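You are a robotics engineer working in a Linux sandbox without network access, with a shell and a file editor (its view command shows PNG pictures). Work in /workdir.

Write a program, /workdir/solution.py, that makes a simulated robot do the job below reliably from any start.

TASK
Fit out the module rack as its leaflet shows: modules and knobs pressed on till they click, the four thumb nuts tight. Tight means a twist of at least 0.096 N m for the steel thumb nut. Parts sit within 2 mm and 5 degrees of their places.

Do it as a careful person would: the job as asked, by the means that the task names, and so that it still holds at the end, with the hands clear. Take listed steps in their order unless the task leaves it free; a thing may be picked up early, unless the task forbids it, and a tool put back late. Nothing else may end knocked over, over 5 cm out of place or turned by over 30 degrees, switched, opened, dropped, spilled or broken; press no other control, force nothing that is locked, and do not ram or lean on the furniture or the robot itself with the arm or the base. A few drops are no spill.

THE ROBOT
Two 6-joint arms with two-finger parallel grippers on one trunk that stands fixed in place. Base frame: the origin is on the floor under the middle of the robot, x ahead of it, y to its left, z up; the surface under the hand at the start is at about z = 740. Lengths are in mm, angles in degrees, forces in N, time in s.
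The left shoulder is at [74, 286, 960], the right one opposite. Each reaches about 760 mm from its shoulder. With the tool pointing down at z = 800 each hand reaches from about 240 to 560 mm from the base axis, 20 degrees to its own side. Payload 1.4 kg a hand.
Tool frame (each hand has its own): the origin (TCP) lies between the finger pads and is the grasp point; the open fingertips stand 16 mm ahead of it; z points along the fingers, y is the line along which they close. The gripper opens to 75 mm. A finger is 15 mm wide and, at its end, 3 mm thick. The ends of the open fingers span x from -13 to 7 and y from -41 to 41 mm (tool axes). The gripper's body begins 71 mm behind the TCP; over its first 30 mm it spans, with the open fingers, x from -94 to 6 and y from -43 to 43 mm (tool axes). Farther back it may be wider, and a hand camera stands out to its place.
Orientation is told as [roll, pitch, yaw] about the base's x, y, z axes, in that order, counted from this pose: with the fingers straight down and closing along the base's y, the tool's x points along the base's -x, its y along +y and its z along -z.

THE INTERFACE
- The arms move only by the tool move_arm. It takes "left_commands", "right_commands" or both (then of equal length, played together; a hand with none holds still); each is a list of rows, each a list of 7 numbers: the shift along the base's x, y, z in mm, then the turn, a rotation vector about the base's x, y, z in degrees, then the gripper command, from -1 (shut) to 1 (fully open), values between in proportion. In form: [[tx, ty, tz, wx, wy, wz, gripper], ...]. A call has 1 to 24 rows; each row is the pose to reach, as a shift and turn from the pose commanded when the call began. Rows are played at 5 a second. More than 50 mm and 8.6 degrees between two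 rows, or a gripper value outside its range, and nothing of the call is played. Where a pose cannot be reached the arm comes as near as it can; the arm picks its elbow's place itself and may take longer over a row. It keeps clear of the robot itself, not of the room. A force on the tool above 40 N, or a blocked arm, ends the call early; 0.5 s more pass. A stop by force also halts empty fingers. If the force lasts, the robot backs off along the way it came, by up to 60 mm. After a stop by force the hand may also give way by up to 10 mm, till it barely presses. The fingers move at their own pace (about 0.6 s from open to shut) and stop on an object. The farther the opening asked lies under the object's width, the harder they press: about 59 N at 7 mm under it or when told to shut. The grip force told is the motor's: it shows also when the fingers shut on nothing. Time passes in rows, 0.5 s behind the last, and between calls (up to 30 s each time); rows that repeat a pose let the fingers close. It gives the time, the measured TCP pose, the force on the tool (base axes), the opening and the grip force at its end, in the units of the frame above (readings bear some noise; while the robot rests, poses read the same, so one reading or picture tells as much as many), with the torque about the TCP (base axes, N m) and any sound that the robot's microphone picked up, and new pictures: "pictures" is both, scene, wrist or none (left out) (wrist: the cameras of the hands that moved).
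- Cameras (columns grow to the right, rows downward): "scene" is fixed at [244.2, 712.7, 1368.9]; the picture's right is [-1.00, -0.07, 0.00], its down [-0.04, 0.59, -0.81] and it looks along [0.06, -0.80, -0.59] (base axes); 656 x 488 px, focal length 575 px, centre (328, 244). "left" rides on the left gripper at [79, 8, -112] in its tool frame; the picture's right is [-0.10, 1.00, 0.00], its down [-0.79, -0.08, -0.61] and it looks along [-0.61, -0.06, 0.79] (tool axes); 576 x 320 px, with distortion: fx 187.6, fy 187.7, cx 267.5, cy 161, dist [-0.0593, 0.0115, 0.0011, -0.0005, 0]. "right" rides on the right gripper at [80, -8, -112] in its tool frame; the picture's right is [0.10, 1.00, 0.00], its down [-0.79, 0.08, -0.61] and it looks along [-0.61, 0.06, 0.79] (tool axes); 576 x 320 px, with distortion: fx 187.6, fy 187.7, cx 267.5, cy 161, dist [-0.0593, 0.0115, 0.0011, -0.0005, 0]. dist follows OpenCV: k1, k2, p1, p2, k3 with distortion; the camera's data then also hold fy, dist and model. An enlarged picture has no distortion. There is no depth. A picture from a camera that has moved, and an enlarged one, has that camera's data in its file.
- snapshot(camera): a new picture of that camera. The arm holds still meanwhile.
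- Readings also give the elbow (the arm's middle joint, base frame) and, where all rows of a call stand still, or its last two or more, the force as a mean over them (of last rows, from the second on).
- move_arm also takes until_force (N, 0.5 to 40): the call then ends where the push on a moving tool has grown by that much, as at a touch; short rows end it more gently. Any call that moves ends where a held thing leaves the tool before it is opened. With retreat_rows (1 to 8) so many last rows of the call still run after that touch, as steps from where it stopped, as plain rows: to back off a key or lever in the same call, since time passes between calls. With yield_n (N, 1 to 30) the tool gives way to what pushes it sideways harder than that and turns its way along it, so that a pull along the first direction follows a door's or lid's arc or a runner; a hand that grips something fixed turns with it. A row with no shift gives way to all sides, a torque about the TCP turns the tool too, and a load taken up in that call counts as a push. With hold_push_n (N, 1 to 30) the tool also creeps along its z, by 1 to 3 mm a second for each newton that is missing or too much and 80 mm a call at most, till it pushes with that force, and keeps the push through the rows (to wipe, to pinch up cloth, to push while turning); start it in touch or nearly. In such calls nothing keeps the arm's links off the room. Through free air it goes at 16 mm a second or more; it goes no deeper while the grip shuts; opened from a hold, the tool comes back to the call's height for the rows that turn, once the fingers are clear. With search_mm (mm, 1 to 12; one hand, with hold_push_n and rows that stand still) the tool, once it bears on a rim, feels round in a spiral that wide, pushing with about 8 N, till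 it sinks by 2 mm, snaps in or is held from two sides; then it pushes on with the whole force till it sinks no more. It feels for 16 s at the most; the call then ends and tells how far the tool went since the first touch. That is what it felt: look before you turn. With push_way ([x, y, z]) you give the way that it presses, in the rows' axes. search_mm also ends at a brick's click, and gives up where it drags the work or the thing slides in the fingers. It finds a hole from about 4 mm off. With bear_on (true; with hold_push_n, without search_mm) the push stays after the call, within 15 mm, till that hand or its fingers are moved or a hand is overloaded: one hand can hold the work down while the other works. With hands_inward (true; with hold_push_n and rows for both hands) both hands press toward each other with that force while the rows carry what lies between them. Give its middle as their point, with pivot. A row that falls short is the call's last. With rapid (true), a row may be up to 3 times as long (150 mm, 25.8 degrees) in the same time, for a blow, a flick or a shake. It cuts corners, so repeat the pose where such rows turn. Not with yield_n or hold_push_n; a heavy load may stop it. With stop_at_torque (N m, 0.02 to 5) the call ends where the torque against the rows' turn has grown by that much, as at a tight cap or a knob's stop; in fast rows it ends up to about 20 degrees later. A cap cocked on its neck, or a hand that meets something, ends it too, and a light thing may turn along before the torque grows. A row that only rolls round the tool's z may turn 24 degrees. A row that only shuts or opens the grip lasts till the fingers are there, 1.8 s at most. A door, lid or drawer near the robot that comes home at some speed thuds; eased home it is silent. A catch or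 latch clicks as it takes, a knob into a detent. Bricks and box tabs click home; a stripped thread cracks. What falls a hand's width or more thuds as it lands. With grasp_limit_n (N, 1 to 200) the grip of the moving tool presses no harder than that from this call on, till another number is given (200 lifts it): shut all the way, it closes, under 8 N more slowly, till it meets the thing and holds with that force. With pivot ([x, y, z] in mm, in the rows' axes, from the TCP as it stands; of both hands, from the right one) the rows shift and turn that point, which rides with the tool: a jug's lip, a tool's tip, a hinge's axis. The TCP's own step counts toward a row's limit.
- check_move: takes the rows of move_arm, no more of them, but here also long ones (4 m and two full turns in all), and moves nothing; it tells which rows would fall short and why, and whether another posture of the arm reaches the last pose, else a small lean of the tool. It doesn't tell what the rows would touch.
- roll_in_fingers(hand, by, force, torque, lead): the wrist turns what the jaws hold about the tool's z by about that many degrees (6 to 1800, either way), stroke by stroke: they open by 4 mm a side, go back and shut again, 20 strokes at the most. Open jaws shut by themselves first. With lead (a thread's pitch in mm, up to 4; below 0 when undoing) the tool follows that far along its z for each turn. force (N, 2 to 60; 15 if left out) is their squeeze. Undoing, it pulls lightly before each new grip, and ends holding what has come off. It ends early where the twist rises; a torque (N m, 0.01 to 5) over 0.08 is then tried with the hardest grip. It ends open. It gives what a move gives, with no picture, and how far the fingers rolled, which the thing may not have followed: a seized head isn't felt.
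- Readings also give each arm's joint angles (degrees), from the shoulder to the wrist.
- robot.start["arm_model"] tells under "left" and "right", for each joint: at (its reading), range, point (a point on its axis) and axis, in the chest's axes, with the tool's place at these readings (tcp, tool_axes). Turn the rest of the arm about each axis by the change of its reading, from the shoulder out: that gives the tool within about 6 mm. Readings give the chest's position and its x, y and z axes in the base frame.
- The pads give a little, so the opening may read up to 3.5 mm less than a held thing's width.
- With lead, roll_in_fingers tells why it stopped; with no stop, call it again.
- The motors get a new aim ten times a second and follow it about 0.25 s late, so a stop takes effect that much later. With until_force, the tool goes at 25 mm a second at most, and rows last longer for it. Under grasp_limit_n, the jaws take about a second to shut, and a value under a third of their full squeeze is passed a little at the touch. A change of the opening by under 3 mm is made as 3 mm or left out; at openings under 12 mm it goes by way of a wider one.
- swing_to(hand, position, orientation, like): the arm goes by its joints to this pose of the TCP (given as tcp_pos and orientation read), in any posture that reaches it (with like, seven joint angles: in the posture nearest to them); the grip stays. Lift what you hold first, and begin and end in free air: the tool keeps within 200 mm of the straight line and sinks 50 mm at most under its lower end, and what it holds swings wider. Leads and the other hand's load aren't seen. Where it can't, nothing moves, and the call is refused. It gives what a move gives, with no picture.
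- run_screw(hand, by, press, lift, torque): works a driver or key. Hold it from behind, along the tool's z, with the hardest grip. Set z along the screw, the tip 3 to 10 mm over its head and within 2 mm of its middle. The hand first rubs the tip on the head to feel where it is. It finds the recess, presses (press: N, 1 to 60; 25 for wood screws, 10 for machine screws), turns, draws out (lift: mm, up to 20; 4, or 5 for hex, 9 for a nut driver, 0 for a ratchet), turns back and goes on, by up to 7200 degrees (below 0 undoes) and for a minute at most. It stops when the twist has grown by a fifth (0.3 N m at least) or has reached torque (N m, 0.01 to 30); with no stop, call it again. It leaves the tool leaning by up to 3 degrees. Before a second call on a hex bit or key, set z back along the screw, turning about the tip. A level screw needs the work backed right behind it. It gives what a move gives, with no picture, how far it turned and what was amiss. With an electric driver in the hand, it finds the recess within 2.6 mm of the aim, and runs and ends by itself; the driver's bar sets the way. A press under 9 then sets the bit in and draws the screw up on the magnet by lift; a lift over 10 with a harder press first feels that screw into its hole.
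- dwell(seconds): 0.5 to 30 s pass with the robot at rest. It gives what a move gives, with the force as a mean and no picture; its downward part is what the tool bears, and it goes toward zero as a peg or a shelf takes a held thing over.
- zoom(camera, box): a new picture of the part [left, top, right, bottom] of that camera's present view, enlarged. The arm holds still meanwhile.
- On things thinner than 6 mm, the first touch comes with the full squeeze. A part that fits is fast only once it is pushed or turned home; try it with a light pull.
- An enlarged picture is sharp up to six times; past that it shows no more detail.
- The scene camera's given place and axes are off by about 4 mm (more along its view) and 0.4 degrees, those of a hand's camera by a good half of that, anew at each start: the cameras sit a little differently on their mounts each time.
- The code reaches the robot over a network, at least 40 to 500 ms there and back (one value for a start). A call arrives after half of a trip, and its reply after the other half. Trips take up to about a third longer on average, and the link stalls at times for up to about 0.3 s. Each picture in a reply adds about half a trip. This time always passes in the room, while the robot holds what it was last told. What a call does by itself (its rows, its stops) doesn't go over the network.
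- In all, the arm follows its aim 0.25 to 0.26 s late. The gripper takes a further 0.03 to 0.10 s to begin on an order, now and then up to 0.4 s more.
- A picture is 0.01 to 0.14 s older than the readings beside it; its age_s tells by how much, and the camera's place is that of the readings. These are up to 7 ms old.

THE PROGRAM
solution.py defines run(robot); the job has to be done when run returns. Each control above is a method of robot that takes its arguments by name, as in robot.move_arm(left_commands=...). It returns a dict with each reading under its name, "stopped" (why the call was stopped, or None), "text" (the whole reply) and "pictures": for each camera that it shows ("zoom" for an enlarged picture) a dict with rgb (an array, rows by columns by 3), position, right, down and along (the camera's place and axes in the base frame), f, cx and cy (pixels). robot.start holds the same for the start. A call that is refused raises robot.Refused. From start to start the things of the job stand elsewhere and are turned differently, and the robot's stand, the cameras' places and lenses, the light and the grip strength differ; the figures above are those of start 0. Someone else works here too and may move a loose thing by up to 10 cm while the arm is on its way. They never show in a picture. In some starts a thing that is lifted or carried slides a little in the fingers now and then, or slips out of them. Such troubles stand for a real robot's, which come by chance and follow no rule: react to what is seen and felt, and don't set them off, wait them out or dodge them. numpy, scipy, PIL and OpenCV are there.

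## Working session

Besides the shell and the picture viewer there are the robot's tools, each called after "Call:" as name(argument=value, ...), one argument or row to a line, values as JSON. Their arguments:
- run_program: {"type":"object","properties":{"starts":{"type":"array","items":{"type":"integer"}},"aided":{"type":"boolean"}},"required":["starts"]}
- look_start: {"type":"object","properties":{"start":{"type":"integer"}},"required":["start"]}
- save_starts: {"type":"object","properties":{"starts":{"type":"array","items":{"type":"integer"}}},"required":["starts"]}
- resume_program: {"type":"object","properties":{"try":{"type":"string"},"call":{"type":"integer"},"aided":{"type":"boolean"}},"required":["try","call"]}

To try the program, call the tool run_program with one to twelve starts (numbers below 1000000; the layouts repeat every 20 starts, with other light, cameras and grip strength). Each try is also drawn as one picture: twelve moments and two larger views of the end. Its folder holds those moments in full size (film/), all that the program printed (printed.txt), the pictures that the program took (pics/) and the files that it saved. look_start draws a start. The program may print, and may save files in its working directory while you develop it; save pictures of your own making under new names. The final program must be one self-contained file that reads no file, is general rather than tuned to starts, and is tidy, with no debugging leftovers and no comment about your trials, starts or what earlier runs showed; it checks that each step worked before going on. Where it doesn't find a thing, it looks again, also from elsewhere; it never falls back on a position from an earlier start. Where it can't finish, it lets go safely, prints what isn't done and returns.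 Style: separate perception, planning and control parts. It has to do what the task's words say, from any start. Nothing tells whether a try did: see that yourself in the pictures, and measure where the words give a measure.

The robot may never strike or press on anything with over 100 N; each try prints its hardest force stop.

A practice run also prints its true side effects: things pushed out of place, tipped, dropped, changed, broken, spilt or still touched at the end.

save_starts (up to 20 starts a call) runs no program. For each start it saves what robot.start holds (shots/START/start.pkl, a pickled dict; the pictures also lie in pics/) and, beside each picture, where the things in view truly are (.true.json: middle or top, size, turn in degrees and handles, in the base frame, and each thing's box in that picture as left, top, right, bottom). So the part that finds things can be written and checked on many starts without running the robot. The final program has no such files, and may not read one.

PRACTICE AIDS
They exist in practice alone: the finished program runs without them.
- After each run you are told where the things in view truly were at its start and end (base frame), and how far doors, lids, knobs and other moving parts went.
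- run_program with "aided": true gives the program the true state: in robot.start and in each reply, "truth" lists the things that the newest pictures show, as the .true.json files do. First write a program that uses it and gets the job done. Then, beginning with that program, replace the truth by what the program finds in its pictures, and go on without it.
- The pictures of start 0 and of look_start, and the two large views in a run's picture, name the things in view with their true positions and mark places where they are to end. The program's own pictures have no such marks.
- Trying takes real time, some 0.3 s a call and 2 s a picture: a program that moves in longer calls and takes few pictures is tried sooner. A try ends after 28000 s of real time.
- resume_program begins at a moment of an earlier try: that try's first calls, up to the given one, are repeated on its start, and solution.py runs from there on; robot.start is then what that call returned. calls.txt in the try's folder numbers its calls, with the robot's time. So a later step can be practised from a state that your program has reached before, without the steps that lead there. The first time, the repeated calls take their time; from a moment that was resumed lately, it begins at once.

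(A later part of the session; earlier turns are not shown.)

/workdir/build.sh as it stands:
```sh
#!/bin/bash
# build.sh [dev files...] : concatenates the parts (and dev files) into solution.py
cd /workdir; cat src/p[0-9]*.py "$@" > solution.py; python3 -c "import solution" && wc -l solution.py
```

```bash
cd /workdir && cat src/p9_job.py
```

```text
# ======================================================================================================
# Control: handling the parts
# ======================================================================================================

def closeness(thing):
    """How many times a picture of a thing between the fingers is enlarged."""
    return 4 if thing.round else 2


def squared_up(thing, grasp):
    """The pose in the tool of a thing that the pads have just centred and squared up."""
    planned, now = grasp.held[:3, :3], thing.local[:3, :3]
    swing = rotvec(turn_onto(planned[:, 2], now[:, 2]) if thing.round else now @ planned.T)[1]
    return pose(carry(thing.local, grasp.centre) * [1, 0, 1], rot(swing * EY) @ planned) @ pose(-grasp.centre)


class Handler:
    """Takes loose parts up and sets them down."""

    LIGHT_GRIP = 12.0       # N; a hard squeeze would shoot a round part out from between the fingertips

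    def __init__(self, world, scout):
        self.world, self.scout = world, scout
        self.grasp, self.origin = None, None        # how the last part was taken up, and from which pose

    def pick(self, thing, grasp):
        """Takes a part up in a pinch, which squares it up between the pads."""
        world, arm = self.world, self.reach_for(thing, grasp)
        self.close_on(arm, thing, grasp, 3.5, Arm.FULL_GRIP)
        local = squared_up(thing, grasp)
        world.put(thing, local, spread((1.0, 0.4, 0.8), (0.7, 1.5, 0.7), local[:3, :3] @ grasp.centre), arm.hand)
        self.scout.look(arm, world.middle(thing), closeness(thing))
        arm.rise()
        self.check_hold(arm, thing)
        return arm

    def snatch(self, thing, grasp):
        """Brings a part to a free place in a grip that holds by friction alone."""
        arm = self.reach_for(thing, grasp)
        self.close_on(arm, thing, grasp, grasp.width / 2, self.LIGHT_GRIP if thing.round else Arm.FULL_GRIP)
        self.world.loosen(thing, 1.5, 5)
        self.scout.track(arm, thing, self.world.middle(thing), closeness(thing))
        self.empty_hands()

    def reach_for(self, thing, grasp):
        """Brings the open fingers down round a part."""
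        world, scout = self.world, self.scout
        on_thing = inverse(world.pose(thing)) @ grasp.tool

        def tool(height=0.0):
            return raised(world.pose(thing) @ on_thing, height)

        thing.misses.append(grasp.tool)
        arm = scout.use(grasp.hand)
        arm.rise()
        arm.open_to(grasp.opening)
        arm.travel(arm.above(tool()))
        scout.confirm(arm, thing, 3 if thing.round else 2)
        arm.go(tool(HOVER))
        scout.confirm(arm, thing, closeness(thing))
        arm.settle(tool(HOVER), 2.0, 1)
        scout.album, aim = [], np.zeros(3)
        for rise in (HOVER, 10, 10, 10):
            arm.dip(shifted(tool(), aim), rise, 1.0)
            miss = (arm.pose - tool())[:3, 3]
            if miss[2] > 15:
                thing.sure = False
                raise Setback(f"something keeps the fingers from the {thing}")
            if np.linalg.norm(miss[:2]) < 2.8 and -3 < miss[2] < 1.8:
                break
            aim = np.clip(aim - 0.7 * miss, -3, 3)
        return arm

    def close_on(self, arm, thing, grasp, leeway, force):
        world = self.world
        self.grasp, self.origin = grasp, world.pose(thing)
        arm.work_fingers(0.0, 5 if force == Arm.FULL_GRIP else 9, force)
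        if abs(arm.opening - grasp.width) > leeway:
            thing.sure = False
            arm.work_fingers(grasp.opening)
            raise Setback(f"the fingers did not close on the {thing} as planned")
        thing.misses, thing.fallen = thing.misses[:-1], False
        world.hand_over(thing, arm.hand)

    def check_hold(self, arm, thing, point=None, times=None):
        """Looks at a held thing, and at what lies round a point; it has to sit in the fingers much as planned."""
        if arm.opening < self.grasp.width / 2:
            raise Setback(f"the {thing} has slipped out")
        self.scout.track(arm, thing, self.world.middle(thing) if point is None else point, times or closeness(thing))
        planned, now = self.grasp.held, thing.local
        turn = angle_between(planned[:3, 2], now[:3, 2]) if thing.round else np.linalg.norm(twist_to(planned, now)[3:])
        slide = np.linalg.norm(carry(now, self.grasp.centre) - carry(planned, self.grasp.centre))
        if turn > 12 * DEG or slide > 10 or thing.doubts > 1:
            raise Setback(f"the {thing} has shifted in the fingers")

    def set_down(self, arm, thing, target):
        world = self.world

        def tool(height=0.0):
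            return shifted(target, height * EZ) @ inverse(thing.local)

        arm.travel(arm.above(tool()))
        self.scout.track(arm, thing, (world.middle(thing) + target[:3, 3]) / 2, 2)
        arm.go(tool(16))
        self.scout.track(arm, thing, world.middle(thing), closeness(thing))
        for depth in (3.0, 6.0):
            arm.dip(tool(), 10, depth)
            if (arm.pose - tool())[2, 3] < 2.0:
                break
        arm.ease()
        arm.work_fingers(arm.opening + RELEASE[False])
        world.hand_over(thing, None)
        thing.sure, self.scout.refuted = False, []
        arm.rise()

    def draw_rack(self, hand, tool, length):
        """Pinches the rack and slides it so far toward the robot."""
        world, arm, rack = self.world, self.scout.use(hand), self.world.rack
        on_rack = inverse(world.pose(rack)) @ tool
        arm.rise()
        arm.open_to(DRAWING_OPENING)
        arm.travel(arm.above(tool))
        self.scout.look(arm, world.middle(rack), 2)
        arm.go(shifted(world.pose(rack) @ on_rack, HOVER * EZ))
        arm.settle(world.pose(rack) @ on_rack, 2.0, 2)
        arm.work_fingers(0.0, 5)
        start, arm.pressing = arm.pose, None if world.modules[DRAWN_BY].loose else world.modules[DRAWN_BY]
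        try:
            arm.drag(-world.site[:3, 0], length)
            arm.ease()
        finally:
            arm.work_fingers(DRAWING_OPENING)
            rack.local, arm.pressing = shifted(rack.local, (arm.pose - start)[:3, 3] * [1, 1, 0]), None
            world.loosen(rack, (5, 5, 0), (0, 0, 3))
            self.scout.album = []
            self.scout.calibrate(hand, 2)

    def empty_hands(self):
        """Lets go of what is not to be lifted, takes the hands up, and sets down at a free place what they still hold."""
        world = self.world
        for hand, arm in self.scout.arms.items():
            thing = world.held(hand)
            if arm.grip == -1 and not thing:
                arm.work_fingers(arm.opening + RELEASE[True])
            arm.rise()
            if thing and arm.opening < self.grasp.width / 2:
                self.scout.note_fall(thing)
            elif thing:
                self.scout.track(arm, thing, world.middle(thing), closeness(thing))
                planner, grasp = Planner(world, thing, None, hand), self.grasp._replace(held=thing.local)
                move = planner.aside([grasp]) or planner.as_taken(grasp, self.origin[:3, :3])
                self.set_down(arm, thing, move.target if move else self.origin)


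class HoleOdds:
    """Where a hole may lie round the place at which it is seen, given the landings that missed it."""

    GRID = level_shifts(3.5, 0.35)[:, :2]
    CAPTURE, SCATTER = 0.7, 0.7

    def __init__(self):
        squares = (self.GRID ** 2).sum(1)
        self.odds = np.exp(-0.5 * squares / 0.7 ** 2) + 0.07 * np.exp(-0.5 * squares / 1.8 ** 2)

    def missed(self, landing):
        self.odds *= 1 - 0.7 * np.exp(-(np.linalg.norm(self.GRID - landing, axis=1) / self.CAPTURE) ** 4)

    def best_aim(self):
        squares = ((self.GRID[:, None] - self.GRID) ** 2).sum(2)
        return self.GRID[(np.exp(-0.5 * squares / self.SCATTER ** 2) @ self.odds).argmax()]


class Mounting:
    """Puts one held part on its seat. The arm is too coarse to hit it at once, so it taps till the part sinks in."""

    RISE, DEPTH, TAPS = 6.0, 7.0, 45

    def __init__(self, handler, arm, thing, seat, target):
        self.handler, self.world, self.arm, self.thing, self.seat = handler, handler.world, arm, thing, seat
        turn = self.world.pose(seat.base)[:3, :3].T @ target[:3, :3]
        self.local = seat.local @ pose(R=rots(2, np.arctan2(turn[1, 0], turn[0, 0]) * thing.round))

    def seated(self):
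        return self.world.pose(self.seat.base) @ self.local

    def tool(self, height, offset=(0.0, 0.0)):
        """The pose of the tool that holds the part so high over its seat, and so far beside it."""
        return shifted(self.seated(), (*offset, height)) @ inverse(self.thing.local)

    def gap(self):
        return (self.world.pose(self.thing) - self.seated())[:3, 3]

    def look(self, times=None):
        mouth = self.seated()[:3, 3] + self.seat.entry * EZ
        self.handler.check_hold(self.arm, self.thing, (mouth + self.world.middle(self.thing)) / 2, times)
        if self.seat.base.doubts > 1:
            raise Setback(f"the {self.seat.base} is not where it was last seen")

    def press(self, height, *forces):
        self.arm.press(self.tool(height), self.seated()[:3, 3] + height * EZ, *forces)

    def carry_out(self):
        """Leaves the part on its seat, pressed home unless it is a nut."""
        arm, thing, entry = self.arm, self.thing, self.seat.entry
        arm.travel(arm.above(self.tool(entry)))
        self.look(2)
        arm.go(self.tool(entry + 14))
        self.look()
        arm.go(self.tool(entry + self.RISE))
        self.look()
        arm.pressing = None if thing.kind == "nut" else thing
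        try:
            self.tap_in()
        except Setback:
            if not thing.fitted:
                raise
        if arm.pressing:
            push_till_click(arm, self.tool(0.0), self.seated()[:3, 3])
        if thing in self.world.knobs and not thing.fitted:
            self.look()
            if not self.on_shaft(entry):
                raise Setback(f"the {thing} is not on its shaft")
        height = max(self.gap()[2], 0.0)
        self.world.put(thing, shifted(self.local, height * EZ), spread((0.3, 0.3, 1.5), 0.2), self.seat.base)
        arm.work_fingers(arm.opening + RELEASE[True])

    def find_level(self):
        """The height at which a round part stands on its shaft or stud, felt by setting it down beside the hole."""
        entry, beside = self.seat.entry, 3.5 * unit(self.arm.pose[:2, 1])
        for offset in (beside, -beside, 1.5 * beside):
            self.arm.dip(self.tool(entry, offset), self.RISE, self.DEPTH)
            aside, sunk = np.linalg.norm(self.gap()[:2]), entry - self.gap()[2]
            if self.thing.kind != "nut" and sunk > 2.5 and aside < 5 and self.goes_on(entry):
                break
            if (2.5 if sunk > 2 else 1.8) < aside < 7:
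                self.world.felt(self.thing, self.seat.base, self.gap()[2] - entry + 0.3)
                return self.look_again(self.gap()[2])
            if sunk > 2:
                self.arm.go(self.tool(entry + self.RISE, self.gap()[:2]))
        return entry

    def look_again(self, level):
        """Lifts the part off a level for another look; returns that level as it is then reckoned."""
        self.arm.go(self.tool(level + self.RISE))
        before = self.gap()[2]
        self.look()
        change = self.gap()[2] - before
        return level + change if abs(change) < 1.5 else level

    def tap_in(self):
        arm, thing = self.arm, self.thing
        levels = [self.find_level() if thing.round else self.seat.entry]
        hole, drift = HoleOdds(), np.zeros(2)
        for tap in range(1, self.TAPS + 1):
            if self.on_shaft(self.seat.entry):
                return
            aim, level = hole.best_aim(), np.median(levels[-3:])
            arm.dip(self.tool(level, aim - drift), self.RISE, self.DEPTH if thing.round else 18.0)
            landing, height = self.gap()[:2], self.gap()[2]
            if level - height > (1.5 if thing.round else 6.0) and self.goes_on(level):
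                return
            hole.missed(landing)
            drift = np.clip(drift + max(1 / (tap + 1), 0.25) * (landing - aim), -4, 4)
            if not thing.round:
                self.look_again(level)
            elif height > level + 3 or tap % 14 == 0:
                self.look_again(max(height, level))
                levels = [self.find_level()]
            elif tap % 7 == 0:
                levels = [self.look_again(level)]
            elif height > level - 1.5:
                levels.append(height)
        raise Setback(f"the {thing} does not find its seat")

    def goes_on(self, level):
        """Whether the part, having sunk a little, goes on down under a light push."""
        if self.thing.kind == "module":
            self.arm.go(self.tool(4.0), 6.0, free=False)
            self.press(4.0, 4.0)
            return self.gap()[2] < 7.5
        if self.thing.kind != "nut":
            self.press(level - self.seat.entry + 3.0, 3.0)
            return self.on_shaft(level)
        if level - self.gap()[2] < 2.5:
            self.press(level - 3.5, 3.0)
        if level - self.gap()[2] < 2.5:
            return False
        with contextlib.suppress(Setback):      # once turned, a nut is let go: it may have caught, and would lift the rack
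            self.start_thread()
        return True

    def on_shaft(self, level):
        """Whether the part is a knob that has clicked, or is far below the level of its shaft's top."""
        return self.thing in self.world.knobs and (self.thing.fitted or level - self.gap()[2] > 5.5)

    def start_thread(self):
        """Turns a nut that has sunk on its stud, pushing lightly, as far as the hand can."""
        arm, world = self.arm, self.world
        centre, start = pose(world.pose(self.thing)[:3, 3]), self.tool(self.gap()[2], self.gap()[:2])
        tools = centre @ poses_of(0.0, rots(2, -np.arange(6, 151, 6) * DEG)) @ inverse(centre) @ start
        costs = crowded(effort(world, arm.hand, tools, 20), world, terrain_of(world), arm.hand, tools, STROKE_OPENING)
        count = np.argmin(np.append(np.isfinite(costs), False))
        arm.follow([arm.joints_at(shifted(T, -5 * EZ)) for T in tools[:count]], free=False)
        arm.press(arm.pose, centre[:3, 3], 1.0)


def push_till_click(arm, tool, point):
    """Presses at a point of a part ever harder, taking the load off each time; only a click proves it fast."""
    with contextlib.suppress(Setback):          # an arm that stops has given all it can, and takes the load off itself
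        for force in (14, 20, 26) if arm.pressing.round else (21, 26, 31):
            arm.press(tool, point, force, 0.0)
            if arm.pressing.fitted:
                break


class Finisher:
    """Checks the parts that sit on their seats, and pushes home those that have not clicked."""

    def __init__(self, world, scout):
        self.world, self.scout = world, scout

    def height(self, arm, thing, seat, times):
        """How high a part is seen to sit over its seat."""
        world = self.world
        world.loosen(thing, (0, 0, 0.6), 0)
        if self.scout.look(arm, world.middle(thing), times)[1].get(thing, 1.0) < Scout.LIKELY:
            thing.doubts += 1
        return thing.local[2, 3] - seat.local[2, 3]

    def check_pinch(self, arm, thing, seat):
        """If the shut fingers do not hold the round part, they let go and it is looked for."""
        if abs(arm.opening - 2 * RADIUS[thing.kind]) > 3.5:
            arm.work_fingers(2 * RADIUS[thing.kind] + RELEASE[True])
            self.scout.recheck(thing, seat)
            raise Setback(f"the fingers did not close on the {thing} as planned")

    def inspect(self, arm, thing, seat):
        """Takes the hand off a part that it has put on, and sees whether that is there; a click counts if it sits low."""
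        arm.go(shifted(arm.pose, 24 * EZ), 7.0)
        self.world.loosen(self.world.rack, (0.5, 0.5, 0), (0, 0, 0.2))
        arm.pressing = None
        if self.height(arm, thing, seat, closeness(thing)) > 3:
            thing.fitted = False
        if thing.doubts and not thing.fitted:
            self.scout.recheck(thing, seat)

    def push(self, thing, seat):
        """Pushes a part home: a knob in a fresh pinch, which keeps it from tipping; a module with the shut fingertips."""
        world = self.world
        if thing.round:
            point, pads, opening = 10 * EZ, GRIP_POINT, 2 * RADIUS[thing.kind] + RELEASE[True]
        else:
            point, pads, opening = np.array([HANDLE_X, 0.0, thing.shape.high[2]]), FINGERTIP_Z * EZ, 0.0
        plan = plan_push(world, thing, point, pads, opening)
        if plan is None:
            raise Setback(f"no finger gets at the {thing}")
        arm, on_thing = self.scout.use(plan[0]), inverse(world.pose(thing)) @ plan[1]
        thing.misses.append(plan[1])
        arm.rise()
        arm.open_to(opening)
        arm.travel(arm.above(plan[1]))
        for times in (2, closeness(thing)):
            self.height(arm, thing, seat, times)
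            arm.settle(raised(world.pose(thing) @ on_thing, 18), 1.5, 2)
        arm.pressing = thing
        arm.dip(world.pose(thing) @ on_thing, 18, 1.0 if thing.round else 4.0)
        arm.work_fingers(0.0, 5)
        if thing.round:
            self.check_pinch(arm, thing, seat)
        push_till_click(arm, arm.pose, carry(arm.pose, pads))
        arm.work_fingers(max(opening, LOOKING_WIDTH))
        self.inspect(arm, thing, seat)


class Tightening:
    """Turns a nut that sits on its stud, stroke by stroke, till it is tight."""

    GRIP = 30.0             # N, while the nut runs freely
    TWIST = 0.18            # N m, at which the last stroke ends

    def __init__(self, finisher, nut, seat):
        self.finisher, self.world, self.nut, self.seat = finisher, finisher.world, nut, seat
        plan = plan_strokes(self.world, nut, seat)
        if plan is None:
            raise Setback("no hand can turn the thumb nut")
        self.arm, self.on_seat = finisher.scout.use(plan[0]), inverse(self.world.pose(seat.base) @ seat.local) @ plan[1]

    def tools(self, lift=0.0):
        """The tool poses of a stroke round the nut at its present height."""
        return pose(self.world.pose(self.nut)[:3, 3] + lift * EZ, self.world.pose(self.seat.base)[:3, :3]) @ self.on_seat

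    def approach(self):
        arm = self.arm
        arm.rise()
        arm.open_to(STROKE_OPENING)
        arm.travel(arm.above(self.tools()[0]))
        arm.go(self.tools(20)[0])
        self.finisher.height(arm, self.nut, self.seat, 4)
        arm.settle(self.tools(20)[0], 2.0, 1)
        arm.go(self.tools()[0], 5.0)

    def height(self):
        """Brings the open fingers round the nut, and sees how far it still has to go."""
        self.arm.settle(self.tools()[0], 3.0, 2)
        height = self.finisher.height(self.arm, self.nut, self.seat, 5)
        if self.nut.doubts > 3:
            self.finisher.scout.recheck(self.nut, self.seat)
            raise Setback("the thumb nut was not to be made out on its stud")
        return height

    def turn(self, push, rows, **options):
        """Shuts the fingers and turns through one stroke, in so many rows for each of its steps."""
        arm = self.arm
        aside = pose((np.clip((inverse(self.tools()[0]) @ arm.pose)[0, 3], -3, 3), 0, 0))
        path = [arm.joints_at(T @ aside) for T in self.tools(-push)]
        arm.open_to(0.0)
        arm.follow([q for a, b in zip(path, path[1:]) for q in np.linspace(a, b, rows + 1)[1:]], 5, False, **options)

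    def turn_back(self):
        self.finisher.check_pinch(self.arm, self.nut, self.seat)
        self.arm.open_to(STROKE_OPENING)
        self.arm.follow([self.arm.joints_at(T) for T in self.tools()[::-1]], 3, grasp_limit_n=Arm.FULL_GRIP, rapid=True)

    def run_down(self):
        """Turns the nut in quick strokes till it has come down on its panel, or sinks no more."""
        heights, window = [self.height()], 1 + 42 // (len(self.on_seat) - 1)
        while heights[-1] > 0.3 and (len(heights) <= window or heights[-1 - window] - heights[-1] > 0.5):
            self.turn(5.0 * (heights[-1] > 4), 1, grasp_limit_n=self.GRIP, rapid=True)
            self.turn_back()
            heights.append(self.height())

    def pull_tight(self):
        """Makes a slow stroke with the hardest grip; tells whether the full twist stopped it at once."""
        arm, start = self.arm, self.arm.pose
        try:
            self.turn(0.0, 3, grasp_limit_n=Arm.FULL_GRIP, stop_at_torque=self.TWIST)
        except Setback:
            tight = "torque" in str(arm.reply["stopped"]) and abs(twist_to(start, arm.pose)[5]) < 30 * DEG
            self.finisher.check_pinch(arm, self.nut, self.seat)
            arm.work_fingers(STROKE_OPENING)
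            self.approach()
            return tight
        self.turn_back()
        return False

    def carry_out(self):
        """The nut counts as tight once it has withstood the full twist twice on end, down on its panel."""
        self.approach()
        self.run_down()
        withstood = 0
        for _ in range(7):
            withstood = withstood + 1 if self.pull_tight() else 0
            height = self.height()
            if withstood == 2:
                self.nut.fitted = height < 1.2
                return


# ======================================================================================================
# The job
# ======================================================================================================

# The leaflet's steps; each names the parts that it puts on, by kind and by the colour of their module.
STEPS = [[("module", "red"), ("module", "blue")], [("module", "yellow"), ("module", "green")],
         *([(kind, colour) for colour in COLOURS] for kind in ("nut", "large", "small"))]


def attempt(action):
    """Tells whether an action went through without a setback."""
    try:
        action()
    except Setback as setback:
        print(f"Setback: {setback}.")
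        return False
    return True


class Job:
    ROUNDS, TRIES = 2, 12

    def __init__(self, robot):
        start = robot.start
        self.world = World({hand: inverse(tool_reading(start, hand)) @ camera_pose(start["pictures"][hand]) for hand in HANDS})
        self.scout = Scout(self.world, {hand: Arm(robot, self.world, hand) for hand in HANDS})
        self.handler, self.finisher = Handler(self.world, self.scout), Finisher(self.world, self.scout)
        self.scene, self.done, self.gap_opened = start["pictures"]["scene"], set(), False

    def carry_out(self):
        for action in (lambda: self.scout.prepare(self.scene), self.scout.take_stock):
            if not any(attempt(action) for _ in range(3)):
                return
        if any(cramped(self.world, thing) for thing in self.world.parts):
            self.open_gap()
        for step in STEPS:
            for _, item in itertools.product(range(self.ROUNDS), step):
                if item not in self.done and self.fit(*item):
                    self.done.add(item)
            if not self.done.issuperset(step):
                return

    def open_gap(self):
        """Makes room behind the rack: clears the board before it, and draws it forward."""
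        world, handler, self.gap_opened = self.world, self.handler, True
        for thing in world.parts * 2:
            if before_rack(world, thing):
                attempt(lambda: self.put_aside(thing, carry(world.site, (-30, 0, 0)), 165))
                attempt(handler.empty_hands)
        for _ in range(3):
            plan, length = plan_drawing(world), RACK_SHIFT + (inverse(world.site) @ world.pose(world.rack))[0, 3]
            if plan and length > 9:
                attempt(lambda: handler.draw_rack(*plan, length))
        if ("module", DRAWN_BY) in self.done and not self.fit("module", DRAWN_BY):        # the pull may have unclicked it
            self.done.remove(("module", DRAWN_BY))

    def candidates(self, kind, colour):
        world = self.world
        if kind != "nut":
            return [thing for thing in world.parts if (thing.kind, thing.colour) == (kind, colour)]
        return [nut for nut in world.nuts if nut.parent is not world.rack or abs(nut.local[1, 3] - SLOT_Y[colour]) < 10]

    def fit(self, kind, colour):
        """Works on one part till it is home; tells whether that succeeded."""
        def next_move():
            self.handler.empty_hands()
            if self.world.rack.doubts > 1:
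                self.scout.regain_bearings()
            thing = self.scout.locate(self.candidates(kind, colour))
            self.advance(thing, seat_of(self.world, thing, colour))

        def home():
            return any(thing.fitted for thing in self.candidates(kind, colour))

        for _ in range(self.TRIES):
            if not home():
                attempt(next_move)
        return home()

    def advance(self, thing, seat):
        """Makes the next move with a part."""
        world, handler, finisher = self.world, self.handler, self.finisher
        if thing.parent is seat.base:
            return Tightening(finisher, thing, seat).carry_out() if thing.kind == "nut" else finisher.push(thing, seat)
        move = Planner(world, thing, seat, self.scout.hand).next_move()
        if move is None:
            return self.make_room(thing, seat)
        snatch = plan_snatch(world, thing, move.grasp.cost)
        if snatch:
            handler.snatch(thing, snatch)
        elif move.final:
            arm = handler.pick(thing, move.grasp)
            Mounting(handler, arm, thing, seat, move.target).carry_out()
            finisher.inspect(arm, thing, seat)
        else:
            handler.set_down(handler.pick(thing, move.grasp), thing, move.target)

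    def put_aside(self, thing, place, radius):
        """Moves a part to somewhere outside a circle; tells whether there was a way to."""
        keep_clear = Shape().cylinder(0, 0, radius, (0, 40), "any").done(30), pose((*place[:2], TABLE_Z))
        move = Planner(self.world, self.scout.locate([thing]), None, self.scout.hand, keep_clear=[keep_clear]).aside()
        if move:
            self.handler.set_down(self.handler.pick(thing, move.grasp), thing, move.target)
        return move is not None

    def make_room(self, thing, seat):
        """For a part that no hand can pinch: moves a neighbour out of its way, snatches the part, or draws the rack."""
        world, place = self.world, self.world.middle(thing)
        neighbour = plan_clearing(world, thing, seat, self.scout.hand)
        if neighbour and self.put_aside(neighbour, place, 110):
            return
        snatch = plan_snatch(world, thing) if thing.found else None
        if snatch:
            self.handler.snatch(thing, snatch)
        elif cramped(world, thing) and not self.gap_opened:
            self.open_gap()
        else:
            self.scout.refuted.append(place)
            world.forget(thing)
            raise Setback(f"no hand can bring the {thing} to its place")

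    def leave(self):
        """Lets go of everything, takes the hands away and tells what is not done."""
        for action in (self.handler.empty_hands, *(arm.park for arm in self.scout.arms.values())):
            attempt(action)
        missing = [f"{kind} ({colour})" for step in STEPS for kind, colour in step if (kind, colour) not in self.done]
        print(f"Not done: {', '.join(missing)}." if missing else "The rack is fitted out.")


def run(robot):
    job = Job(robot)
    try:
        job.carry_out()
    finally:
        job.leave()
```

```bash
cd /workdir && ./build.sh tmp/dev.py
```

```text
3162 solution.py
```

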